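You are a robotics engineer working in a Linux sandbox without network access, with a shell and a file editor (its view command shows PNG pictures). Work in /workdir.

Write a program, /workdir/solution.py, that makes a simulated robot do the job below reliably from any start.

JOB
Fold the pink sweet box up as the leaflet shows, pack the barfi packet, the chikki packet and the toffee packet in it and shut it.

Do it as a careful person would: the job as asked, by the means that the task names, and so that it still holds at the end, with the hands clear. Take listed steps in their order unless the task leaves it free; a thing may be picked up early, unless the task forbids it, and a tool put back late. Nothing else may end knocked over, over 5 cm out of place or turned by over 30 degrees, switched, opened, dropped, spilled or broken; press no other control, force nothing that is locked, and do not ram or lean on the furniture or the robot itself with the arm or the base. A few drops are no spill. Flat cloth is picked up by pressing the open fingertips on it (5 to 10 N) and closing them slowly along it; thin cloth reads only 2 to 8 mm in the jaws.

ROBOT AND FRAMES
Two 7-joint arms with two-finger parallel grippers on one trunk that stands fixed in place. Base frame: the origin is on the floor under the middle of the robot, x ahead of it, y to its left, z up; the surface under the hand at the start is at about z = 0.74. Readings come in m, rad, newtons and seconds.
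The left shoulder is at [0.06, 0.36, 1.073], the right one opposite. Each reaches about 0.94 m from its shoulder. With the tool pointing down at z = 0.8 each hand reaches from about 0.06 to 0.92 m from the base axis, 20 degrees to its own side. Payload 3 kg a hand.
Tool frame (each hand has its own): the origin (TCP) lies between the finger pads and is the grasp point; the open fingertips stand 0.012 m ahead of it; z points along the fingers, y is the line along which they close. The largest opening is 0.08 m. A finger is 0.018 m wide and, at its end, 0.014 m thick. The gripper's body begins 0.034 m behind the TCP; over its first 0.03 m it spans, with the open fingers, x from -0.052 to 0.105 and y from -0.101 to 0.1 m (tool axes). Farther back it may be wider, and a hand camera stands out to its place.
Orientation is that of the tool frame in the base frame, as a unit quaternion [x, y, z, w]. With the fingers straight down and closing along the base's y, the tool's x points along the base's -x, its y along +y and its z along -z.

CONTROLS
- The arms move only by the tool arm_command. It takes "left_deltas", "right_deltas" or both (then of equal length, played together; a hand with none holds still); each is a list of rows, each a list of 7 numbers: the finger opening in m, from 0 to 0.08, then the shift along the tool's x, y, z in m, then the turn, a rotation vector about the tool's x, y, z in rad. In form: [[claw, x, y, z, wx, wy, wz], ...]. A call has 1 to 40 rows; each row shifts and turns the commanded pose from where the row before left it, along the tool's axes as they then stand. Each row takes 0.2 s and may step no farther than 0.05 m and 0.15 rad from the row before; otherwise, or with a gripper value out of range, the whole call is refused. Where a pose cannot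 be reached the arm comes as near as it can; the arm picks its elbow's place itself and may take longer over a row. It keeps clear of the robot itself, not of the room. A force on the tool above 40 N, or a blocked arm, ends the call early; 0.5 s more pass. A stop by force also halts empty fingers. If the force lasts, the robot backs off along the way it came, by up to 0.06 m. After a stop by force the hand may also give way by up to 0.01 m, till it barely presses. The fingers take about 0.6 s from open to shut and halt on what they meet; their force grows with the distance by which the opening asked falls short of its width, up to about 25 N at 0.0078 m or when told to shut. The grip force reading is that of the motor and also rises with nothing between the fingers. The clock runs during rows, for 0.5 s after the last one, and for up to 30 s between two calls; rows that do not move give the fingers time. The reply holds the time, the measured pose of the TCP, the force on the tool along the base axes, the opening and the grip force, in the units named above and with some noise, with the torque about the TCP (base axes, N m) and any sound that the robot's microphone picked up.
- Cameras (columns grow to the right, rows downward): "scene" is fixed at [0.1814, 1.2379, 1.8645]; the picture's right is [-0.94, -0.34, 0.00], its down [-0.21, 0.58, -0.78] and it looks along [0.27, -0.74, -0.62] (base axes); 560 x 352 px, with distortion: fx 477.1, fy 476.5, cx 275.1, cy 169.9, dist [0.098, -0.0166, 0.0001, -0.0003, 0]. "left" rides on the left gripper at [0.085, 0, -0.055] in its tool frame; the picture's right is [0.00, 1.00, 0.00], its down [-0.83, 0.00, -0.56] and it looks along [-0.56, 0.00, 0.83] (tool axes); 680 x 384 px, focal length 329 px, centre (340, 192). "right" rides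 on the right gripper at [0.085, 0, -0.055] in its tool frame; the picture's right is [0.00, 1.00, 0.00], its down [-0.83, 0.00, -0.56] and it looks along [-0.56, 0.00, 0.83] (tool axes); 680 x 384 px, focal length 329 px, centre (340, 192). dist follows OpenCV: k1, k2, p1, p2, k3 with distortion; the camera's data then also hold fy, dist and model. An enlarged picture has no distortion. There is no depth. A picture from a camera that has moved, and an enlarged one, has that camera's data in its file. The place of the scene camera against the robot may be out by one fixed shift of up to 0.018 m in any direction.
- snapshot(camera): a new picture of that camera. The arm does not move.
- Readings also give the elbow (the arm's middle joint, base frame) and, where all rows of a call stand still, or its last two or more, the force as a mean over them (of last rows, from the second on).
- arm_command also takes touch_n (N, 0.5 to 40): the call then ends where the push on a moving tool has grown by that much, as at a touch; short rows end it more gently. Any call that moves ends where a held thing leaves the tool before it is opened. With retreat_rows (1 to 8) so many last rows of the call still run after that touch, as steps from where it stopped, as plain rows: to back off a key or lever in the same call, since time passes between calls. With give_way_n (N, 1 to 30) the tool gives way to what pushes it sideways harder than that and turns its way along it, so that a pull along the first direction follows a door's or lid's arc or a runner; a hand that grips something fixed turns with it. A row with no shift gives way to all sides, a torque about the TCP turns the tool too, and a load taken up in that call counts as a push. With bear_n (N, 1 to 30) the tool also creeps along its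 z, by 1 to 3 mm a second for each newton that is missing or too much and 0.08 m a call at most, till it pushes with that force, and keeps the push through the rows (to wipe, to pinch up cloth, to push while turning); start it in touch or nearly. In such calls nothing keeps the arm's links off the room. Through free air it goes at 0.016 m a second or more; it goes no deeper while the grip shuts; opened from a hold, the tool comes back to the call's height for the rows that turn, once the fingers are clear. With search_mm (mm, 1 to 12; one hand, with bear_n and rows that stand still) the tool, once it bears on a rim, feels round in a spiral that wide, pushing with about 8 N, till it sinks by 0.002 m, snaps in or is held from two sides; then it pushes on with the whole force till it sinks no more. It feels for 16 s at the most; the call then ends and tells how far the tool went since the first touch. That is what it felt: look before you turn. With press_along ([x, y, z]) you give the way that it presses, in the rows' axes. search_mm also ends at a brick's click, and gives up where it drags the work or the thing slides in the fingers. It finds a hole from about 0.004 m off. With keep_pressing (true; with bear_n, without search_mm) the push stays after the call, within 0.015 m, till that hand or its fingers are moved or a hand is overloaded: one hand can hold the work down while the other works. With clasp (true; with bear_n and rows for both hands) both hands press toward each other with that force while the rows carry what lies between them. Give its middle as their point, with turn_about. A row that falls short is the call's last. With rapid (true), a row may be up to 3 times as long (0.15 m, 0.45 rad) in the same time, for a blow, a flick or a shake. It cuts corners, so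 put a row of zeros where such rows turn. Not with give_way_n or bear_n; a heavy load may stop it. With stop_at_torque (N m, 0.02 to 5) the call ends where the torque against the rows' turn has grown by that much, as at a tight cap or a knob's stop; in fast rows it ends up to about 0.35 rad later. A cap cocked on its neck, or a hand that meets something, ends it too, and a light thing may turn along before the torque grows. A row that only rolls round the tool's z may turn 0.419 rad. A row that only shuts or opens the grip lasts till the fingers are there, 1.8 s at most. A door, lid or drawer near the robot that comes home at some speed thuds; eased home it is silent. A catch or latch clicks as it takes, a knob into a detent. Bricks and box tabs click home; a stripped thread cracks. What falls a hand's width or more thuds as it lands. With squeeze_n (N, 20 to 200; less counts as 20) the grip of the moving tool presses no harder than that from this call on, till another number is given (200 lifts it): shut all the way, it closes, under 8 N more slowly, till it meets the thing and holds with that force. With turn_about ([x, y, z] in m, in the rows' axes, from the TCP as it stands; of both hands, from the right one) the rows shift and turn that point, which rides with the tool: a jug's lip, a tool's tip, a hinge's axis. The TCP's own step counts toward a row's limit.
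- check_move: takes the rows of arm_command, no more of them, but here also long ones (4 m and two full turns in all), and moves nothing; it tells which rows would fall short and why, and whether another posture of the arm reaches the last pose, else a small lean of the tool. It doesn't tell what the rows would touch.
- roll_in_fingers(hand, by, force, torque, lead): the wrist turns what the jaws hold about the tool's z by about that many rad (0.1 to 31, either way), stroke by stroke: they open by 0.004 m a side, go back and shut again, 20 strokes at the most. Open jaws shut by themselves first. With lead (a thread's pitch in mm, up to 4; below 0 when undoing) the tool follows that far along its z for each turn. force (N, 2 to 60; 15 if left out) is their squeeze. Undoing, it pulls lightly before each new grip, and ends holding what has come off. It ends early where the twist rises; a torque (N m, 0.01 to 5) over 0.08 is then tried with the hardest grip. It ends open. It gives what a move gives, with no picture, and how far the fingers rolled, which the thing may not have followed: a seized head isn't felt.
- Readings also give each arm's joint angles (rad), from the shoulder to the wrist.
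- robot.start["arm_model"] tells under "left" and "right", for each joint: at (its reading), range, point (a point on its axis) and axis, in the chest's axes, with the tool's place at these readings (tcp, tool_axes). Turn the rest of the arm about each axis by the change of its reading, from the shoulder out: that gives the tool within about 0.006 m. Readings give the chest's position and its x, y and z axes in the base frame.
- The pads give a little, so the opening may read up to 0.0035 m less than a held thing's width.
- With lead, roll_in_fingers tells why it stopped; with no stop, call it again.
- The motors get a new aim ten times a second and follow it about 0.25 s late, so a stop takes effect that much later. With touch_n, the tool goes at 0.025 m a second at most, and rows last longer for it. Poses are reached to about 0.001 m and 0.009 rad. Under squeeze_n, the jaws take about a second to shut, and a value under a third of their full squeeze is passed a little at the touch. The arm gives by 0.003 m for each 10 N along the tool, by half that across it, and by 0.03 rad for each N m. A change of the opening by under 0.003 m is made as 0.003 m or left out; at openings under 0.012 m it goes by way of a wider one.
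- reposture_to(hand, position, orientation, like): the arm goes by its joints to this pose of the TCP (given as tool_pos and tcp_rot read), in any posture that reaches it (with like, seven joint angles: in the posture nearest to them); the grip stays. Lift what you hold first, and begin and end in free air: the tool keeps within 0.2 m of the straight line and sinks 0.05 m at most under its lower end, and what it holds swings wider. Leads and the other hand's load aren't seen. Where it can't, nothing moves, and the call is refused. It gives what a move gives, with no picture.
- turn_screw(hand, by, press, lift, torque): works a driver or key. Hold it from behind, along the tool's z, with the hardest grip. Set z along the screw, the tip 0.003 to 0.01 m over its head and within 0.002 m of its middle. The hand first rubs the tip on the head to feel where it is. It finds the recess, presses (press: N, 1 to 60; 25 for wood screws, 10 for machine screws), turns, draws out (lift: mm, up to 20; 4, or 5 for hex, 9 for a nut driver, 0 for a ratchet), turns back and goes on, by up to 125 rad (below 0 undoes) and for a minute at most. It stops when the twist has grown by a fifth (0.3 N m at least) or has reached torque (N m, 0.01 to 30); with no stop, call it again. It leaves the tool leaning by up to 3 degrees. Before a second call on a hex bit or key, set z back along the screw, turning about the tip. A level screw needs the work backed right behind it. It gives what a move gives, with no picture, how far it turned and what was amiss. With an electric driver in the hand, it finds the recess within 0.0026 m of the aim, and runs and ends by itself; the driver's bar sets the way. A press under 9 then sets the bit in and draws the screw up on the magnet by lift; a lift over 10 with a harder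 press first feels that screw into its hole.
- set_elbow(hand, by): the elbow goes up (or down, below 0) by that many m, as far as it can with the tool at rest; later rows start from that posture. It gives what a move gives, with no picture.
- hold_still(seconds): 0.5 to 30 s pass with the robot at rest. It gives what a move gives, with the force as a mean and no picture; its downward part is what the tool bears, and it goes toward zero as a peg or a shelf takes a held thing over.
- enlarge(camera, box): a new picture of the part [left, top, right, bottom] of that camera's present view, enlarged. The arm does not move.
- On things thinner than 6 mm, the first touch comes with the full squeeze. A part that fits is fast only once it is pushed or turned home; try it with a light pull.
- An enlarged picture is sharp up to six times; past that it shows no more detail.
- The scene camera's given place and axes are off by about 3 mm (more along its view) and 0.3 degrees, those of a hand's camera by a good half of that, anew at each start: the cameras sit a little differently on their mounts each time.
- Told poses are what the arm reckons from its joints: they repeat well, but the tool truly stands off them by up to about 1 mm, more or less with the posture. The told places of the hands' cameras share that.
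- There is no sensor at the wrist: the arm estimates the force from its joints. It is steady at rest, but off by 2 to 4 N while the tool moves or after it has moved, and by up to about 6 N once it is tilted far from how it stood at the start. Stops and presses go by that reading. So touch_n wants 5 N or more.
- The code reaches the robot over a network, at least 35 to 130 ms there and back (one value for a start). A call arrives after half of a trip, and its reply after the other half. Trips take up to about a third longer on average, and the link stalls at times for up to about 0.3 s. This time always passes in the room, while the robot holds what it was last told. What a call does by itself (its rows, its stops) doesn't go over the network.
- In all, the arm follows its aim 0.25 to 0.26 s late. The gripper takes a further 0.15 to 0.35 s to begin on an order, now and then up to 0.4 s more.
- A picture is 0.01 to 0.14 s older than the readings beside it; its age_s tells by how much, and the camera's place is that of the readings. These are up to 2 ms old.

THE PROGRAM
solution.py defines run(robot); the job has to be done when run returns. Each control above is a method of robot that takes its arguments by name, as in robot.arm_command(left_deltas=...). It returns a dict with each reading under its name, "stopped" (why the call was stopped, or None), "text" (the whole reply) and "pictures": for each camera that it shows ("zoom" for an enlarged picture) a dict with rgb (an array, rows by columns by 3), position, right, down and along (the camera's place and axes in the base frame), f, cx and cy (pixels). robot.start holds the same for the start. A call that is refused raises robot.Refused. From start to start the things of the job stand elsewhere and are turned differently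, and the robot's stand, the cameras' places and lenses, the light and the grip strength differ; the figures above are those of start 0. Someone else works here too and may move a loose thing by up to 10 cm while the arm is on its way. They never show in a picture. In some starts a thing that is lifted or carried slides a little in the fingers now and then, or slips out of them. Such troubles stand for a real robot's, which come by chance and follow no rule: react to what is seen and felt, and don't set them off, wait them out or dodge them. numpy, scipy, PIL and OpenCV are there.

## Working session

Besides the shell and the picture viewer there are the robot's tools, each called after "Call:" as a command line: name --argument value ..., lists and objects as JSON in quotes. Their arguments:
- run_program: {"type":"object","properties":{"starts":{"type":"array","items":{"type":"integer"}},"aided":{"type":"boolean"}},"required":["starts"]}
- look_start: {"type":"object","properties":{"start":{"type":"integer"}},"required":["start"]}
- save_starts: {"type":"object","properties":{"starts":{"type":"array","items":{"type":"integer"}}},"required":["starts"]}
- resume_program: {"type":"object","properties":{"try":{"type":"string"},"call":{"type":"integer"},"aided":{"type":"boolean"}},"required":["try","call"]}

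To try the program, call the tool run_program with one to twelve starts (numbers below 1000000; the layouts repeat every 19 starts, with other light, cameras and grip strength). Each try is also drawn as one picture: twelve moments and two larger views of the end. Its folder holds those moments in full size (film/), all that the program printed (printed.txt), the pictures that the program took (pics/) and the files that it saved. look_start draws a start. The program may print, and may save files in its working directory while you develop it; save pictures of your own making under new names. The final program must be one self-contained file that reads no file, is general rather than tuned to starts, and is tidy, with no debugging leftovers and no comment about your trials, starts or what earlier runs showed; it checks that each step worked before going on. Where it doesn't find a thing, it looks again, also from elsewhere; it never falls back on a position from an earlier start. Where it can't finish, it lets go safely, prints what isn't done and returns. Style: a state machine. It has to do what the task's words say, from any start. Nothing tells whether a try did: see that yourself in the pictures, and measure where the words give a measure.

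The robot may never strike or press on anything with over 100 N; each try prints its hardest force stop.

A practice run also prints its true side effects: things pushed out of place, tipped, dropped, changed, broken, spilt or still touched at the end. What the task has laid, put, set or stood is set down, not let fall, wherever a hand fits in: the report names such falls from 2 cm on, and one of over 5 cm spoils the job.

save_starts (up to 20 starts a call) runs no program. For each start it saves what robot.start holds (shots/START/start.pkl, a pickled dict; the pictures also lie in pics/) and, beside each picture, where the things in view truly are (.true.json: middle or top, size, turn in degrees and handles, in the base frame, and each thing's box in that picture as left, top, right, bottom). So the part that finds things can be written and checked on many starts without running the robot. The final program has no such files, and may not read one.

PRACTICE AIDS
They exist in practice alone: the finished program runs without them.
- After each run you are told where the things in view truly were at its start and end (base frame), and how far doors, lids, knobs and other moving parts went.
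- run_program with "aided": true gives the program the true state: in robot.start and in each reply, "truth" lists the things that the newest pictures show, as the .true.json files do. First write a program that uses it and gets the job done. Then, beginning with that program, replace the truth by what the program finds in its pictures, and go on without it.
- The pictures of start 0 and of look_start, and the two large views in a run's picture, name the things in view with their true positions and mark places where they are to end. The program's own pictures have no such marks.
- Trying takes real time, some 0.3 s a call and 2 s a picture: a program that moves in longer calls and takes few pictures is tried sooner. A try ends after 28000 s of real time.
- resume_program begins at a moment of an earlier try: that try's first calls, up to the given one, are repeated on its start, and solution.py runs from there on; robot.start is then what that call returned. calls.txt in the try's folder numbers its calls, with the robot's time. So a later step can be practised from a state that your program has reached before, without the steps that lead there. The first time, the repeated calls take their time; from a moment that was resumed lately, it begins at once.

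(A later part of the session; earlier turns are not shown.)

View /workdir/runs/081_start307/film.png

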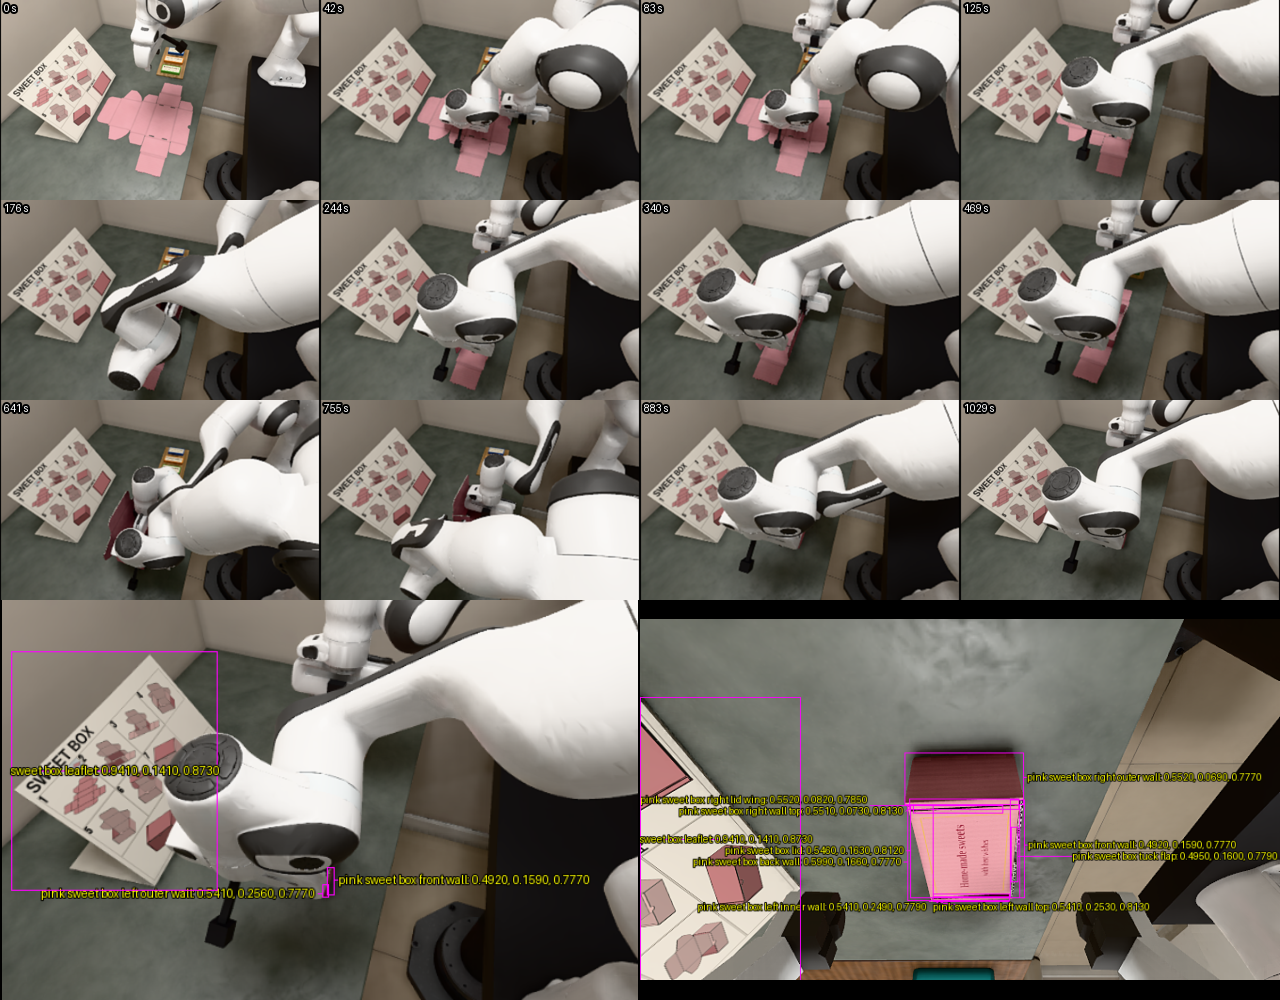

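```bash
cd /workdir; wc -l src/*; cat src/d_folds.py
```

```text
  128 src/a_model.py
  207 src/b_arms.py
  380 src/c_vision.py
  378 src/d_folds.py
  464 src/e_job.py
  100 src/z_dev.py
 1657 total


# ---------------------------------------------------------------- the folds
# Card springs back by about 60 degrees, so each crease is overfolded and held for a while.

def outer_edge(R, toward, opening):
    """The outer edge of the fingertip that lies toward this direction."""
    return vec(0, np.sign(toward @ R[:, 1]) * (opening / 2 + FINGER), 12)


def on_arc(hinge, outward, angle, radius, off=0.0):
    """A point of a panel that is folded up from the table; off is toward its outside."""
    return (vec(*hinge, HALF_CARD) + outward * (radius * cos(angle) + off * sin(angle))
            + Z * (radius * sin(angle) - off * cos(angle)))


def lift_edge(arms, side, hinge, outward, length, upright, newtons, opening, top, lean_rate):
    """Push a fingertip against a flat panel's free edge and take the edge up with it."""
    point, R = outer_edge(upright, -outward, opening), tilt(upright, -outward, 8)
    p = vec(*hinge, 0) + outward * (length + 12)
    arms.travel(side, pose(p + 90 * Z, R, opening, point), pose(p + 8 * Z, R, None, point), step=30)
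    arms.move(side, pose(p - 2.4 * Z, R, None, point), step=3)
    p[2] = max(arms.where(side, point)[2] - 0.2, -0.7)
    arms.move(side, pose(p, R, None, point))
    p -= 7 * outward
    arms.move(side, pose(p, R, None, point), step=2.5)
    push = {"bear_n": newtons, "press_along": (R.T @ -outward).tolist()}
    arms.move(side, *7 * [pose(p, R, None, point)], **push)
    offset = arms.where(side, point) - on_arc(hinge, outward, 0, length)
    if offset @ outward > -8:
        arms.move(side, *[pose(on_arc(hinge, outward, a, length) + offset,
                               tilt(upright, -outward, 8 + lean_rate * a), None, point)
                          for a in range(4, top + 1, 4)], **push)
    arms.travel(side, pose(arms.where(side, point) + 30 * outward + 5 * Z, upright, None, point), step=10)


def push_front_over(arms, side):
    """Get a finger under the lifted front wall and push the wall well past upright."""
    hinge, R = (-HINGE_U, 50 * side), facing(90 * side)

    def at(angle, radius=59.4, shift=0):
        p = on_arc(hinge, -U, angle, radius, HALF_CARD)
        if angle < 90 and radius < 70:
            p = on_arc(hinge, -U, angle, 70.4, HALF_CARD) + U
            p[2] = max(2.5, p[2] - 10)
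        return pose(p + shift, R, 80, outer_edge(R, U, 80))

    arms.travel(side, at(10, shift=90 * Z - 9 * U), at(10, shift=-9 * U), step=25)
    arms.move(side, *[at(a) for a in range(10, 143, 6)], step=8)
    arms.wait(7)
    arms.move(side, at(127), at(107, 62), at(92, 67), at(80, 95), step=10)


def hook_back_up(arms):
    """With the front wall in the right hand: tip the blank and get the left jaws round the flap."""
    def hook(u, v, z, lean):
        return pose((u, v, z), turn(Z, 12) @ facing(180, 0, lean), 80, (9, 40, 0))

    def tipped(angle, slack):
        Q = turn(V, angle)
        p = vec(-HINGE_U + 348 * (1 - cos(angle)) - slack, 0, HALF_CARD + 348 * sin(angle))
        return pose(p + Q @ (-1, -62, 45), Q @ facing(-90, 0, -18))

    arms.travel(LEFT, hook(220, 230, 140, 40))
    arms.move(RIGHT, tipped(3, 3), tipped(8, 8), tipped(16, 8), tipped(24, 8), tipped(32, 8), step=15, swing=2.5)
    arms.travel(LEFT, hook(255, 150, 60, 40), hook(255, 110, 23, 40))
    arms.move(LEFT, hook(247, 77, 23, 40), step=6)
    if arms.width(RIGHT) < 1.5:
        raise Failed("the front wall slipped from the fingers")
    way_down = ((28, 34, 46), (22, 48, 58), (14, 60, 70), (6, 70, 80), (0, 70, 80))
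    arms.move_both({LEFT: [hook(255 - a / 4, 77, z, lean) for a, z, lean in way_down],
                    RIGHT: [tipped(a, a / 4) for a, _, _ in way_down]}, step=12)


def swing_back_up(arms):
    """With the flap in the left jaws and the floor held: swing the back wall upright."""
    def at(angle, shift=0):
        return pose(on_arc((HINGE_U, 77), U, angle, 201) + shift,
                    turn(Z, 12) @ facing(180, 0, max(70, 85 - angle / 4)), 80, (9, 40, 0))

    arms.move(LEFT, *[at(a) for a in range(28, 99, 10)], step=25)
    arms.wait(4)
    arms.move(LEFT, *[at(a) for a in range(88, 41, -10)], step=25)
    arms.move(LEFT, at(43, vec(0, 90, 10)), pose((130, 230, 270), facing(180, 0, 20)))


def push_back_over(arms):
    """Reach behind the half-raised lid and push the back wall well past upright."""
    def behind(p, azimuth=0, lean=0):
        return pose(p, facing(azimuth, lean), 0, (-9, 0, 12.6))

    def at(angle, radius):
        return behind(on_arc((HINGE_U, 15), U, angle, radius, HALF_CARD), 0, np.clip(angle / 4 - 10, 0, 20))

    swing = [at(a, 218) for a in range(41, 122, 8)]
    slide = [at(121 + 9 * k, 218 - 160 * k) for k in (0.25, 0.5, 0.75, 1)]
    arms.travel(LEFT, pose((130, 130, 290), facing(90), 0), behind((190, 60, 250), 30),
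                behind((255, 15, 195)), behind((255, 15, 120)))
    arms.move(LEFT, *swing, step=25)
    arms.move(LEFT, *slide, step=15)
    arms.move(LEFT, at(138, 58), at(146, 58), at(154, 58), step=2)
    arms.wait(7)
    arms.move(LEFT, *slide[::-1], *swing[:3:-1], step=25)
    arms.move(LEFT, behind((130, 15, 275), 0, 8), behind((60, 200, 290), 60))


# ear angle: turn of the hand, its lean, height, radius, opening, outward lean, back wall's angle
BACK_EAR_PATH = np.array([
    [-5, 0, 42, 42, 40, 44, 0, 83], [15, 5, 38, 43, 40, 36, 0, 86], [30, 22, 29, 46, 39, 24, 0, 87],
    [45, 42, 21, 44, 39, 20, 0, 87], [60, 62, 15, 43, 39, 20, 0, 86], [90, 90, 8, 40, 40, 20, 6, 82],
    [120, 90, 4, 39, 41, 20, 12, 75], [150, 90, 3, 39, 42, 20, 12, 71]], float)


def fold_back_ear(arms, side):
    """Take the ear between the fingers, under the lid's wing, and turn it inward."""
    def at(angle, shift=0):
        swivel, lean, z, radius, opening, out, wall = (
            np.interp(angle, BACK_EAR_PATH[:, 0], column) for column in BACK_EAR_PATH.T[1:])
        R = tilt(facing(side * (90 + swivel)), vec(-sin(swivel), side * cos(swivel), 0), lean)
        R = tilt(R, side * V, out)
        ahead = radius * sin(angle) - HALF_CARD * cos(angle)
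        p = vec(HINGE_U + ((z - HALF_CARD) * cos(wall) - ahead) / sin(wall),
                side * (EAR_V + radius * cos(angle) + HALF_CARD * sin(angle)), z)
        rear = np.sign(vec(cos(swivel), side * sin(swivel), 0) @ R[:, 1])
        return pose(p + shift, R, opening, (-9 * np.clip((angle - swivel) / 10, 0, 1), rear * opening / 2, 12))

    R, back = facing(90 * side, 0, 42 * side), arms.box.angles["back"]
    ear = min(arms.box.angles[f"{NAME[side]} back ear"], -5)
    u = HINGE_U - 22 + 45 * (cos(back) - sin(ear)) / sin(back)
    arms.travel(side, pose((u, 170 * side, 120), R, 80), pose((u, 162 * side, 46), R),
                pose((u, 130 * side, 42), R), step=25)
    arms.set_jaws(side, 44)
    for first, last in ((-5, 30), (30, 60), (60, 90), (90, 149)):
        arms.move(side, *[at(a) for a in np.linspace(first, last, 5)], step=8)
    arms.wait(6)
    R = facing(180, -6, 14 * side)
    arms.move(side, at(120), at(90), at(90, vec(-20, 0, 5)), pose((0, 82 * side, 82), R),
              pose((-5, 175 * side, 100), R), step=12)
    arms.move(side, pose((-30, 190 * side, 140), facing(90 * side, 0, 10 * side)))


def fold_front_ear(arms, side, top=148):
    """Sweep the ear inward with one finger, then squeeze it toward the front wall."""
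    R, z = facing(90 * side, 0, 6 * side), 36

    def at(angle, shift=0):
        u = -HINGE_U + 39 * sin(angle) - HALF_CARD * cos(angle)
        u -= 30 + FINGER / 2 * (1 + np.clip(4 * cos(angle), -1, 1))
        v = EAR_V + 39 * cos(angle) + HALF_CARD * sin(angle) + 9 * min(4 * sin(angle), 1)
        return pose(vec(u, side * v, z) + shift, R, 60)

    gap = 2 * HALF_CARD + 39 * sin(top)
    arms.travel(side, at(0, 80 * Z - 12 * U), at(0, -12 * U), step=30)
    arms.move(side, *[at(a) for a in range(0, 121, 10)], step=8)
    arms.move(side, pose((gap / 2 - 55.4, side * (EAR_V + 9 + 39 * cos(top)), z), R, gap), step=2)
    arms.wait(7)
    arms.move(side, pose((-45, 80 * side, z), R, 40), step=3)
    arms.move(side, pose((-45, 112 * side, z), R), step=8)
    arms.move(side, pose((-45, 112 * side, 100), R), pose((-45, 170 * side, 140), R), step=20)


def pull_back_upright(arms, side):
    """Draw the back wall forward by the lid's wing, so that its ears stand level."""
    R = facing(90 * side, 0, 12 * side)

    def at(u, v, z):
        return pose((u, side * v, z), R, 80, (0, 40 * np.sign(R[0, 1]), 12))

    arms.travel(side, at(60, 190, 170), at(125, 175, 125), at(125, 122, 125), step=30)
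    arms.move(side, at(42, 122, 125), step=12)
    arms.move(side, at(85, 122, 125), at(85, 175, 130), step=15)


def behind_wall(side, *rows):
    """Poses for the outer finger's pad, from rows of v, z, outward lean and opening."""
    return [pose((-4, side * v, z), facing(180, 0, side * lean), opening, (0, side * opening / 2, 12))
            for v, z, lean, opening in rows]


def raise_side(arms, side):
    """Raise the side panel with the inner finger, then stand it up with the outer one."""
    def inner(v, z, lean=0):
        return pose((-4, side * v, z), facing(180, 0, side * lean), 65, (0, -side * (32.5 + FINGER), 12))

    lift_edge(arms, side, (0, 167 * side), side * V, 72.3, facing(180), 8, 65, 64, 0.35)
    arms.move(side, inner(250, 30), inner(250, 5), step=10)
    arms.move(side, inner(236, 5), inner(231, 13), inner(226, 28, 4), step=5)
    arms.move(side, inner(217, 50, 10), inner(204, 71, 17), inner(185, 90, 25), inner(159, 105, 33),
              inner(128, 112, 40), inner(98, 108, 45), step=8)
    arms.move(side, *behind_wall(side, (125, 43, 45, 65), (110, 45, 45, 70), (98, 45, 45, 80),
                                 (99, 36, 37, 80)), step=8)


def crease_wall_top(arms, side):
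    """Roll the palm over the wall's narrow top, so that both of its creases give."""
    R = facing(180, 0, 28 * side)
    arms.move(side, pose((-4, 89 * side, 86), R, None, PALM), step=8)
    arms.move(side, pose((-4, 89 * side, 72), R, None, PALM), step=3, touch_n=6)
    if arms.where(side, PALM)[2] < 74.5:
        raise Failed("the side panel has not come up")
    for lean, inward, down, rounds in ((28, 3, 13, 8), (21, 2, 15, 2), (14, 1, 17, 2), (8, 0, 19, 2), (3, -2, 21, 5)):
        arms.palm_press(side, side * V, inward, down, facing(180, 0, lean * side), rounds)
    arms.wait(4)


def regain_wall(arms, side):
    """Stand up a creased wall that has sprung back, and get the jaws astride it again."""
    arms.travel(side, *behind_wall(side, (230, 140, 25, 80), (180, 85, 45, 80)))
    arms.move(side, *behind_wall(side, (143, 46, 45, 80), (97, 42, 45, 80), (96, 33, 30, 65),
                                 (96, 32, 15, 55), (97, 32, 0, 45)), step=6)


def seat_wall(arms, side):
    """Pinch the double wall till its tabs are over the slots, then press them home with the palm.

    A jolt ends only the round in which it comes, since the wall springs open if it is let go.
    """
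    R = facing(180)

    def astride(z, opening):
        return pose((-4, side * (97 - opening / 2), z), R, opening)

    arms.move(side, pose((-4, arms.where(side, PALM)[1], 33), R), step=3)
    arms.move(side, astride(32, 50), astride(31, 28), step=2)
    arms.move(side, *[astride(31 + k, 28 - 2.2 * k) for k in range(1, 8)])
    for opening in (10.2, 0, 10.2, 0, 10.2):
        with suppress(Failed):
            arms.nudge(side, -0.5 * side * V, 0)
            for _ in range(10):
                if arms.width(side) > 11.8:
                    arms.nudge(side, 3 * Z)
                    arms.nudge(side, np.clip(30 - arms.where(side)[2], -6, -2) * Z)
            arms.bear_down(side, 0, rounds=2)
            arms.nudge(side, 0.8 * side * V - 0.5 * Z, opening)
            arms.palm_press(side, -side * V, 5, 23, R, 12)
            if opening and arms.sounds.count("click") > 1:
                break
    arms.move(side, pose(arms.where(side) + 2 * Z, R, 24))
    arms.rise(side, 110)


def fold_wing(arms, side, top=155):
    """With the hand on its side, sweep the upright lid's wing in and squeeze it to the lid."""
    R = facing(90 * side, 0, 80 * side)

    def at(angle, radius, opening, du=0, dv=0):
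        p = (HINGE_U - radius * sin(angle) + HALF_CARD * cos(angle) + du,
             side * (83.6 + radius * cos(angle) + HALF_CARD * sin(angle) + dv), 133)
        return pose(p, R, opening, (0, -np.sign(R[0, 1]) * (opening / 2 + FINGER * (angle <= 90)), 12.6))

    for lean in (10, 35, 55, 70):
        arms.move(side, pose((40, 190 * side, 175), facing(90 * side, 0, lean * side), 60))
        arms.raise_elbow(side)
    arms.travel(side, at(0, 45, 60, 14, 40), at(0, 45, 60, 14), step=30)
    arms.move(side, *[at(*row) for row in (
        (0, 45, 60), (15, 45, 60, -3), (30, 45, 60, -5), (45, 46, 60, -5), (60, 47, 60, -4), (75, 49, 60, -2),
        (90, 50, 60), (105, 38, 60), (120, 40, 60))], step=6)
    arms.move(side, at(130, 39, 52), at(140, 39, 40), at(148, 39, 29),
              at(top, 39, 2 * HALF_CARD + 39 * sin(top)), step=4)
    arms.wait(6)
    arms.move(side, at(140, 39, 40), at(120, 40, 60), at(95, 38, 60), at(95, 38, 60, 0, 70),
              pose((20, 190 * side, 175), facing(90 * side, 0, 40 * side)), step=20)


def on_lid(lid, radius):
    """A point on the lid of the finished tray; at 0 the lid stands upright, at 90 it is shut."""
    return vec(HINGE_U - radius * sin(lid), 0, RIM_Z + radius * cos(lid))


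def fold_flap(arms):
    """Pinch the flap and keep it upright while the lid is laid back: that folds both creases."""
    def at(lid, lean=0, opening=None, lift=0):
        return pose(on_lid(lid, LID_LENGTH) + vec(-32 * sin(lean), 41, 32 * cos(lean) + lift),
                    facing(90, -lean), opening)

    lid = arms.box.angles["lid"]
    arms.travel(LEFT, pose((20, 170, 270), facing(90), 50), at(lid, lift=62), step=30)
    arms.move(LEFT, at(lid), step=20)
    arms.set_jaws(LEFT, 0)
    if arms.width(LEFT) < 1.5:
        raise Failed("the flap is not between the fingers")
    arms.move(LEFT, *[at(a) for a in np.linspace(lid, -90, 10)[1:]], at(-100, 7), at(-108, 15), at(-108, 22),
              step=12)
    arms.wait(6)
    arms.move(LEFT, at(-100, 10), at(-90, 3), at(-80), at(-70), step=12)
    arms.set_jaws(LEFT, 40)
    arms.rise(LEFT, 230)


def flap_guide(lid, flap, lean, radius=None, shift=0):
    """The left jaws astride the flap's crease: one finger drives the lid, one curls the flap."""
    if radius is None and lid + lean < 0:
        radius = 47 / sin(lid + flap + lean)
    elif radius is None:
        radius = (50 * cos(lid + lean) - 2.5) / sin(flap)
    a = lid + flap
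    p = on_lid(lid, LID_LENGTH) + min(radius, 49) * vec(-sin(a), 0, cos(a)) + HALF_CARD * vec(cos(a), 0, sin(a))
    p += vec(cos(lean), 0, -sin(lean)) * (25 + FINGER * np.clip((90 - lean - a) / 20, 0, 1))
    return pose(p + 30 * V + shift, facing(90, lean), 50, (0, 0, 12.6))


def lid_touch(lid, radius, lean, opening, finger, v):
    """A finger's front edge on the lid; finger is that edge's place across the hand."""
    p = on_lid(lid, radius) + HALF_CARD * vec(cos(lid), 0, sin(lid))
    return pose(p + v * V, facing(90, lean), opening, (0, finger * np.sign(facing(90)[0, 1]), 12.6))


# lid's angle, flap's angle, lean of the hand
TUCK_PATH = ((-35, 112, 25), (-28, 115, 24), (-15, 116, 21), (0, 117, 18), (10, 118, 14), (20, 119, 10),
             (30, 120, 3), (40, 120, -4), (46, 121, -9), (52, 121, -14), (56, 119, -17), (60, 115, -20))


def catch_lid(arms):
    """Get the fingers astride the flap's crease and curl the flap; gives the lid's angle then."""
    lid, flap = arms.box.angles["lid"], arms.box.angles["flap"]
    if lid < -45:
        path = [(lid, flap, 0, 46), (-52, 85, 10, 47), (-45, 100, 18, 47), *TUCK_PATH[:2]]
    else:
        lids, _, leans = np.transpose(TUCK_PATH)
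        lean = np.interp(lid + 12, lids, leans)
        path = [(lid, flap, lean), (lid + 8, 97, lean), (lid + 12, 116, lean)]
    arms.travel(LEFT, pose((90, 150, 280), facing(90), 50), flap_guide(*path[0], shift=8 * U + 60 * Z),
                flap_guide(*path[0], shift=8 * U + 6 * Z))
    arms.move(LEFT, *[flap_guide(*row) for row in path], step=8)
    return path[-1][0]


def tuck_flap(arms, lid):
    """Lower the lid from this angle till the flap is well behind the front wall."""
    arms.move(LEFT, *[flap_guide(*row) for row in TUCK_PATH if row[0] > lid], step=6)
    arms.move(LEFT, *[lid_touch(a, 57, lean, opening, opening / 2, 30)
                      for a, lean, opening in ((64, -15, 50), (70, -8, 52), (74, -5, 66), (80, -2, 66))], step=3)
    arms.wait(2)
    arms.nudge(LEFT, 20 * Z - 4 * U)
    arms.rise(LEFT, 200)


def press_lid(arms):
    """Press the tucked lid down level with the rim."""
    def at(lid):
        return lid_touch(lid, 88, 0, 0, -FINGER, 0)

    lid = min(arms.box.angles["lid"], 84)
    arms.travel(LEFT, pose((-20, 120, 200), facing(90), 0), at(lid - 35), at(lid - 8), step=25)
    arms.move(LEFT, *[at(a) for a in np.linspace(lid, 92, 6)], step=3)
    arms.wait(6)
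    arms.nudge(LEFT, 15 * Z)
    arms.rise(LEFT, 200)


# ---------------------------------------------------------------- packets out of place

LEAST_DEPTH = 7  # how far below a packet's top the fingertips have to get


def free_packet(arms, top, grip, R, width):
    """Feel on which side of the grip a packet has room, then press on its top and draw it that way."""
    def meets_something(p):
        arms.travel(RIGHT, pose(p + 45 * Z, R, 0), pose(p + 15 * Z, R), step=8)
        arms.move(RIGHT, pose(p - 10 * Z, R), step=2, touch_n=6)
        return arms.where(RIGHT)[2] > p[2] - LEAST_DEPTH

    across = R[:, 1]
    way = -across if meets_something(grip + (width / 2 + 17) * across) else across
    arms.rise(RIGHT, top[2] + 45)
    if meets_something(top):
        arms.nudge(RIGHT, -Z)
        arms.nudge(RIGHT, 34 * way, step=6, bear_n=7)
    arms.rise(RIGHT, 120)


def sweep_rim(arms, u):
    """Push a packet that has come to lie on the right wall's rim on into the box."""
    R, start = facing(180), vec(np.clip(u, -35, 0), -175, RIM_Z + 7)
    arms.travel(RIGHT, pose(start + 120 * Z, R, 0), pose(start, R), step=20)
    arms.move(RIGHT, pose(start + 115 * V, R), step=5, touch_n=8)
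    arms.nudge(RIGHT, -10 * V)
    arms.rise(RIGHT, 170)
```

```bash
cd /workdir; cat src/e_job.py
```

```text
# ---------------------------------------------------------------- the job

SIDE_PANELS = ("outer wall", "wall top", "inner wall")
OPEN_SHAPES = [{"lid": lid, "flap": -1.1 * lid} for lid in (-65, -30, 0)]
LID_SHAPES = [{"lid": lid, "flap": flap}
              for lid, flap in ((90, 88), (75, 101), (60, 105), (25, 76), (-15, 74), (-60, 71))]
TRIES = 10

Step = namedtuple("Step", "name is_done action")


class Job:
    """The steps of the job. Each has a check, which looks at the box, and an action."""

    def __init__(self, robot):
        self.robot, self.arms, self.card = robot, Arms(robot), Card()
        self.mounts = {side: np.zeros(6) for side in NAME}
        self.holder, self.grip = None, None
        self.leaflet, self.calibrated = None, False
        self.seated, self.handled, self.on_rim = set(), set(), None

    def steps(self):
        def fold(name, watcher, creases, span, least, action, *args):
            return Step(name, lambda: self.look(watcher, creases, span) >= least, lambda: action(*args))

        yield Step("find the blank", lambda: self.leaflet is not None, self.survey)
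        yield Step("calibrate the cameras", lambda: self.calibrated, self.calibrate)
        side = LEFT if self.arms.box.yaw < -5 and self.arms.stretch(LEFT, (-180, 40, 0)) > 295 else RIGHT
        yield fold("lift the front wall", side, ["front"], (0, 100), 6, self.lift_front, side)
        yield fold("fold the front wall", side, ["front"], (0, 100), 70, self.fold_front, side)
        yield fold("raise the back wall", LEFT, ["back"], (0, 100), 37, self.raise_back)
        yield fold("fold the back wall", LEFT, ["back"], (20, 100), 70, self.fold_back)
        for side in (RIGHT, LEFT):
            for ear, action in (("back ear", fold_back_ear), ("front ear", fold_front_ear)):
                crease = f"{NAME[side]} {ear}"
                yield fold(f"fold the {crease}", side, [crease], (-30, 100), 60, self.fold_ear, side, crease, action)
        yield fold("straighten the back wall", LEFT, ["back"], (40, 100), 81, self.straighten_back)
        for side in (LEFT, RIGHT):
            yield Step(f"roll the {NAME[side]} wall", lambda: self.is_rolled(side), lambda: self.roll(side))
        for side in (RIGHT, LEFT):
            crease = f"{NAME[side]} wing"
            yield fold(f"fold the {crease}", side, [crease], (0, 110), 78, self.fold_wing, side)
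        yield Step("fold the flap", lambda: self.lid_angle(OPEN_SHAPES) < -52, self.fold_flap)
        for level, packet in enumerate(PACKETS):
            yield Step(f"pack the {packet.name} packet", lambda: self.is_packed(packet),
                       lambda: self.pack(packet, level))
        yield Step("tuck the flap in", lambda: self.lid_angle(LID_SHAPES) > 50, self.tuck)
        yield Step("press the lid shut", lambda: self.lid_angle(LID_SHAPES) > 87, self.press_shut)

    # ---- looking

    def picture(self, side):
        hands = [(*self.arms.measured(s), hand_blocks(self.arms.width(s))) for s in NAME]
        data = self.robot.snapshot(camera=NAME[side])["pictures"][NAME[side]]
        return Picture(data, self.mounts[side], hands)

    def view(self, side, eye, azimuth, pitch):
        """Take a picture from a place in the base frame."""
        box = self.arms.box
        self.arms.travel(side, camera_pose(box.from_base(eye), azimuth - box.yaw, pitch))
        return self.picture(side)

    def park(self, side, *place):
        arms = self.arms
        p, R = arms.aimed(side)
        if side == RIGHT and (arms.box.axes @ R)[1, 0] > 0.3:
            arms.move(side, (p + 60 * (Z - V), facing(180), None))
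            arms.settle(side)
        arms.travel(side, arms.lookout(side, *place))
        if "meet the other arm" in arms.reply["text"]:
            arms.nudge(side, 70 * side * V + 20 * Z, step=15)
            arms.travel(side, arms.lookout(side, *place))
        elif "7 at its end" in arms.reply["text"]:
            arms.reposture(side, *arms.lookout(side, *place)[:2])

    def look(self, side, creases=(), span=None, shapes=({},)):
        """Find the box with this hand's camera; gives the fold of the creases named."""
        if side == self.holder:
            self.let_go()
        for place in ((), (260, 330), (150, 380)):
            self.park(side, *place)
            box, share = self.card.locate(self.arms.box, self.picture(side), creases, span, shapes)
            if share > 0.45:
                self.arms.box = box
                return box.angles[creases[0]] if creases else None
        raise Failed("the box is not to be seen")

    def expect(self, angles):
        self.arms.box = self.arms.box.folded(angles)

    # ---- holding the box

    def let_go(self):
        arms, side, grip = self.arms, self.holder, self.grip
        self.holder = self.grip = None
        if side:
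            if grip != "press":
                arms.bear_down(side, 0, rounds=1)
                arms.set_jaws(side, 30)
            arms.rise(side, 180)
            arms.move(side, pose((-50, 180 * side, 210), facing(90 * side, 0, 10 * side)))
            self.park(side)

    def press(self, side, u, v, R, newtons, opening=80):
        if (self.holder, self.grip) == (side, "press"):
            self.arms.rise(side, 60)
        else:
            self.let_go()
        self.holder, self.grip = side, "press"
        self.arms.press_on(side, u, v, R, newtons, opening)

    def pinch(self, side, v, lean, station, newtons=12, opening=45):
        """Hold the box by its front wall, and slide it to the station."""
        arms, R = self.arms, facing(90 * side, 0, lean * side)
        if (self.holder, self.grip) != (side, v) or arms.width(side) < 1.5:
            self.let_go()
            self.park(side)
            arms.settle(side)
            u = -59 - 50 * cos(arms.box.angles["front"])
            arms.travel(side, pose((-65, 170 * side, 210), R, opening), pose((-62, v * side, 180), R),
                        pose((u, v * side, 110), R))
            self.holder, self.grip = side, "press"
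            before = arms.box
            self.look(-side)
            if np.linalg.norm(arms.box.origin - before.origin) > 8:
                raise Failed("the box has been moved")
            touched = arms.move(side, pose((u, v * side, 46), R), step=5, touch_n=6)
            z = arms.where(side)[2] + 2 if touched else 46
            if z > 58:
                raise Failed("the fingers did not get round the front wall")
            self.grip = v
            arms.move(side, pose((-55, v * side, z), R, 0))
            if arms.width(side) > 6:
                arms.wait(1)
            if not 1.5 < arms.width(side) < 6:
                raise Failed("the front wall is not between the fingers")
            self.expect({"front": 89.5})
        self.slide(pose((-55, v * side, max(47, arms.where(side)[2])), R), *station)
        if newtons:
            arms.bear_down(side, newtons)
        self.look(-side)
        arms.settle(-side)

    def slide(self, grip, x, y):
        """Draw the box back, across, square and forward, which keeps it off the leaflet."""
        arms, side = self.arms, self.holder
        (x0, y0, _), yaw = arms.box.origin, arms.box.yaw
        if max(abs(x - x0), abs(y - y0), 3 * abs(yaw)) > 12:
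            for place in ((min(x, x0), y0, yaw), (min(x, x0), y, yaw), (min(x, x0), y, 0), (x, y, 0)):
                arms.box = arms.box.placed(*place)
                arms.move_both({side: [grip], -side: [arms.lookout(-side)]}, step=12, swing=2.3)

    def clear_hands(self):
        """Let go of everything and take both hands out of the way."""
        arms = self.arms
        if arms.carrying and arms.width(RIGHT) > 8:
            arms.nudge(RIGHT, -arms.where(RIGHT)[2] * Z, step=5, touch_n=6)
            arms.put_down(RIGHT)
        arms.carrying = False
        for side in sorted(NAME, key=lambda s: s == self.holder):
            if side == self.holder:
                self.let_go()
            elif arms.where(side)[2] < 220:
                arms.set_jaws(side, min(80, arms.width(side) + 12))
                arms.nudge(side, -70 * arms.aimed(side)[1][:, 2], step=15)
                arms.rise(side, 260)
            self.park(side)

    # ---- the tray

    def survey(self):
        arms = self.arms
        arms.rise(RIGHT, 280)
        for x, y in ((400, 130), (380, 260), (480, 0)):
            picture = self.view(LEFT, (x, y, arms.box.origin[2] + 440), 180, 22)
            middle = pink_middle(picture, arms.box.origin[2])
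            if middle is not None:
                box, share = self.card.locate(Box(middle, 0), picture, shift=140, swing=180)
                if share > 0.7:
                    arms.box = box
                    self.leaflet = leaflet_foot(picture, self.card.faces(box, picture), 90, 420)
                    return
        raise Failed("the blank is not to be seen")

    def calibrate(self):
        """Two views of the flat blank from each hand show how the cameras sit on their mounts."""
        arms, views = self.arms, []
        for side in (LEFT, RIGHT):
            self.park(-side, 330, 260)
            views.append((side, self.view(side, arms.box.origin + (-110, 0, 340), 180, 22)))
            self.park(side)
            views.append((side, self.picture(side)))
        self.park(LEFT)
        box, mounts = self.card.calibrate(self.card.locate(arms.box, views[0][1])[0], views)
        self.calibrated = all(self.card.evidence(box, picture)[1] > 0.75 for _, picture in views)
        if self.calibrated:
            arms.box, self.mounts = box, mounts
        else:
            self.look(LEFT)

    def lift_front(self, side):
        self.press(-side, 60, -50 * side, facing(-90 * side, 0, -15 * side), 27)
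        self.look(side)
        lift_edge(self.arms, side, (-HINGE_U, 40 * side), -U, 70.4, facing(90 * side), 10, 80, 45, 0.2)
        self.expect({"front": 13})

    def fold_front(self, side):
        if self.arms.box.angles["front"] < 5:
            self.lift_front(side)
        self.press(-side, 135, -55 * side, facing(-90 * side, 0, -15 * side), 25)
        self.look(side)
        push_front_over(self.arms, side)
        self.expect({"front": 83})

    def raise_back(self):
        arms = self.arms
        self.pinch(RIGHT, 62, 18, (np.clip(self.leaflet - 322, 425, 535), 180), newtons=0)
        hook_back_up(arms)
        arms.set_jaws(RIGHT, 30)
        self.grip = "press"
        arms.rise(RIGHT, 110)
        arms.press_on(RIGHT, -26, -70, facing(180, 2, -15), 20, opening=0)
        swing_back_up(arms)
        self.expect({"back": 46, "front": 83})

    def fold_back(self):
        self.let_go()
        self.press(RIGHT, 0, -200, facing(-90), 25)
        self.look(LEFT)
        push_back_over(self.arms)
        self.expect({"back": 82})

    def hold_for(self, side):
        """The other hand holds the tray where this one has room at its side."""
        self.pinch(-side, 62, 18, (585, 265 if side == RIGHT else 180))

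    def fold_ear(self, side, crease, action):
        self.hold_for(side)
        action(self.arms, side)
        self.expect({crease: 85, "back": 72})

    def straighten_back(self):
        self.hold_for(LEFT)
        pull_back_upright(self.arms, LEFT)
        self.expect({"back": 85})

    def is_rolled(self, side):
        creases = [f"{NAME[side]} {part}" for part in SIDE_PANELS]
        if self.look(side, creases, (0, 90)) < 80:
            return False
        self.expect(dict.fromkeys(creases + [f"{NAME[side]} {end} ear" for end in ("front", "back")], 90))
        return side in self.seated

    def roll(self, side):
        arms = self.arms
        self.hold_for(side)
        angle = arms.box.angles[f"{NAME[side]} outer wall"]
        if angle < 80:
            self.seated.discard(side)
            arms.sounds = ""
        if angle > 33:
            regain_wall(arms, side)
        else:
            arms.move(side, pose((0, 270 * side, 170), facing(180), 65))
            raise_side(arms, side)
            crease_wall_top(arms, side)
        seat_wall(arms, side)
        arms.move(side, pose((-10, 180 * side, 150), facing(180)), step=25)
        if "click" in arms.sounds:
            self.seated.add(side)
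        self.expect({f"{NAME[side]} {part}": 90 for part in SIDE_PANELS})

    # ---- the lid

    def lid_station(self):
        return np.clip(self.leaflet - 215, 500, 560), 165

    def fold_wing(self, side):
        self.pinch(-side, *((62, 18) if side == RIGHT else (28, 8)), self.lid_station())
        fold_wing(self.arms, side)
        self.expect({f"{NAME[side]} wing": 90})

    def fold_flap(self):
        self.pinch(RIGHT, 28, 8, self.lid_station())
        fold_flap(self.arms)
        self.expect({"lid": -65, "flap": 71})

    def lid_angle(self, shapes):
        self.look(LEFT, shapes=shapes)
        return self.arms.box.angles["lid"]

    def tuck(self):
        """The right hand holds the tray only until the lid comes up."""
        arms = self.arms
        if arms.box.angles["lid"] > 50:
            return
        self.park(RIGHT)
        if arms.box.angles["lid"] < -45:
            self.pinch(RIGHT, 33, 8, self.lid_station(), opening=26)
        lid = catch_lid(arms)
        if self.holder:
            arms.bear_down(RIGHT, 0, rounds=1)
            arms.set_jaws(RIGHT, 30)
            self.holder = self.grip = None
            arms.rise(RIGHT, 95)
            arms.move(RIGHT, pose((-100, -60, 100), facing(-90, 0, -8)), pose((-100, -220, 180), facing(-90)))
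        tuck_flap(arms, lid)

    def press_shut(self):
        if self.arms.box.angles["lid"] > 50:
            press_lid(self.arms)
        else:
            self.tuck()

    # ---- the packets

    def is_packed(self, packet):
        """The wrapper's colour shows within the box's opening, and none of it over the rim."""
        if packet not in self.handled:
            return False
        self.look(LEFT)
        box, grid = self.arms.box, plan_grid(-75, 50, -115, 115, RIM_Z + HALF_CARD, 2)
        opening = (np.abs(grid[..., :2]) < (51, 85)).all(-1)
        for eye, azimuth, pitch in (((-25, 0, 290), 180, 15), ((0, 130, 280), 90, 25)):
            picture = self.view(LEFT, box.to_base(eye), azimuth + box.yaw, pitch)
            coloured = picture.sample(picture.project(box.to_base(grid)), packet.wrapper(picture))[..., 0] > 0.3
            if (coloured & opening).sum() > 70:
                outside = grid[coloured & ~opening]
                self.on_rim = outside.mean(0) if len(outside) > 15 else None
                return self.on_rim is None
        self.on_rim = None
        return False

    def find(self, packet):
        """Look over the table for the packet, then measure it from near by, twice if it glares."""
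        z = self.arms.box.origin[2] + 25
        for x, y in ((470, -240), (560, -130), (570, -260), (430, -20)):
            rough, share = packet.spot(self.view(RIGHT, (x, y, z + 380), 180, 20), (x + 140, y, z), 320)
            if share < 0.55:
                continue
            azimuth = (rough[3] - 70) % 180 + 70
            for back, pitch, least in ((90, 28, 0.55), (0, 12, 0.25)):
                eye = rough[:3] + vec(back * cos(azimuth), back * sin(azimuth), 240)
                place, share = packet.spot(self.view(RIGHT, eye, azimuth, pitch), rough[:3], 150)
                if share > least:
                    return place
        return None

    def move_box(self, x, y):
        self.park(RIGHT)
        self.pinch(LEFT, 62, 18, (x, y), newtons=0)
        self.let_go()

    def pack(self, packet, level):
        """The lowest packet is held by one end with the other hanging down, to reach the floor."""
        arms = self.arms
        self.let_go()
        x, y = self.lid_station()
        if packet not in self.handled and arms.box.origin[1] > y + 40:
            self.move_box(x, y)
        self.handled.add(packet)
        self.park(LEFT, 260, 230)
        if self.on_rim is not None:
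            sweep_rim(arms, self.on_rim[0])
            self.park(RIGHT)
            return
        place = self.find(packet)
        if place is None or (np.abs(arms.box.from_base(place[:3]))[:2] < (170, 205)).all():
            self.move_box(min(x, 530), y + 80)
            raise Failed(f"the {packet.name} packet does not lie in the open")
        offset = self.pick(packet, place, *((42, 15) if level == 0 else (0, 0)))
        self.put(packet, offset, (41, 36, 43)[level])

    def pick(self, packet, place, offset, pitch):
        """Grip the packet so far off its middle, away from the camera if the arm reaches there."""
        arms = self.arms
        azimuth = (place[3] - 70) % 180 + 70 - arms.box.yaw
        along, top = vec(cos(azimuth), sin(azimuth), 0), arms.box.from_base(place[:3])
        if arms.stretch(RIGHT, top - offset * along + tilt(facing(azimuth), -along, pitch) @ WRIST) > 750:
            offset, pitch = -offset, -pitch
        p, R = top - offset * along, tilt(facing(azimuth), -along, pitch)
        arms.travel(RIGHT, pose(p + 110 * Z, R, packet.width + 22), pose(p + 45 * Z, R))
        self.check_place(packet, place)
        arms.move(RIGHT, pose(p + 8 * Z, R), step=15)
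        arms.move(RIGHT, pose(p - 18 * Z, R), step=2, touch_n=6)
        if arms.where(RIGHT)[2] - 9 * abs(sin(pitch)) > p[2] - LEAST_DEPTH:
            arms.move(RIGHT, pose(p + 45 * Z, R), step=15)
            self.check_place(packet, place)
            free_packet(arms, top, p, facing(azimuth), packet.width)
            raise Failed(f"the fingers had no room beside the {packet.name} packet")
        arms.nudge(RIGHT, 6.5 * Z)
        arms.set_jaws(RIGHT, 0, squeeze_n=20)
        arms.carrying = True
        arms.rise(RIGHT, 85)
        self.check_grip(packet)
        return offset

    def check_place(self, packet, place):
        again, share = packet.fit(self.picture(RIGHT), place)
        if share < 0.25 or np.linalg.norm((again - place)[:2]) > 7:
            raise Failed(f"the {packet.name} packet has been moved")

    def check_grip(self, packet):
        if abs(self.arms.width(RIGHT) - packet.width) > 6:
            raise Failed(f"the {packet.name} packet is not in the fingers")

    def put(self, packet, offset, height):
        arms, R, p = self.arms, facing(90, -7), vec(5, -offset, height)
        arms.move(RIGHT, pose((-30, -250, 90), R), step=30)
        for _ in range(3):
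            self.look(LEFT)
            self.check_grip(packet)
            arms.travel(RIGHT, pose((-20, -220, 140), R), pose(p - 100 * R[:, 2], R))
            self.check_grip(packet)
            arms.move(RIGHT, pose(p - 55 * R[:, 2], R), step=12)
            arms.move(RIGHT, pose(p, R), step=4, touch_n=6)
            if arms.where(RIGHT)[2] < height + 18:
                arms.put_down(RIGHT)
                arms.move(RIGHT, pose(p - 130 * R[:, 2], R), step=20)
                arms.move(RIGHT, pose((-30, -250, 220), facing(165)))
                arms.settle(RIGHT)
                return
            arms.move(RIGHT, pose(p - 110 * R[:, 2], R), pose((-30, -250, 140), R), step=20)
        raise Failed(f"the {packet.name} packet does not go into the box")


# ---------------------------------------------------------------- the state machine

State = Enum("State", "NEXT CHECK ACT RECOVER FINISH END")


def run(robot):
    """Each step: look, act, check by looking again. After a trouble the hands are cleared first."""
    job = Job(robot)
    steps, state = job.steps(), State.NEXT
    while state is not State.END:
        try:
            if state is State.NEXT:
                step, tries, troubles = next(steps, None), 0, 0
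                state = State.CHECK if step else State.FINISH
            elif state is State.CHECK:
                if step.is_done() and tries > 0:
                    state = State.NEXT
                else:
                    state = State.ACT if tries < TRIES else State.FINISH
            elif state is State.ACT:
                tries += 1
                step.action()
                state = State.CHECK
            elif state is State.RECOVER:
                job.clear_hands()
                state = State.CHECK
            elif state is State.FINISH:
                undone = [s.name for s in (step, *steps) if s]
                print(f"Not done: {', '.join(undone)}." if undone else "The box is packed and shut.")
                state = State.END
                job.clear_hands()
        except (Failed, robot.Refused) as trouble:
            print(f"{step.name if step else 'finish'}: {trouble}")
            troubles += 1
            if state is not State.END:
                state = State.RECOVER if troubles <= TRIES + 2 else State.FINISH
```

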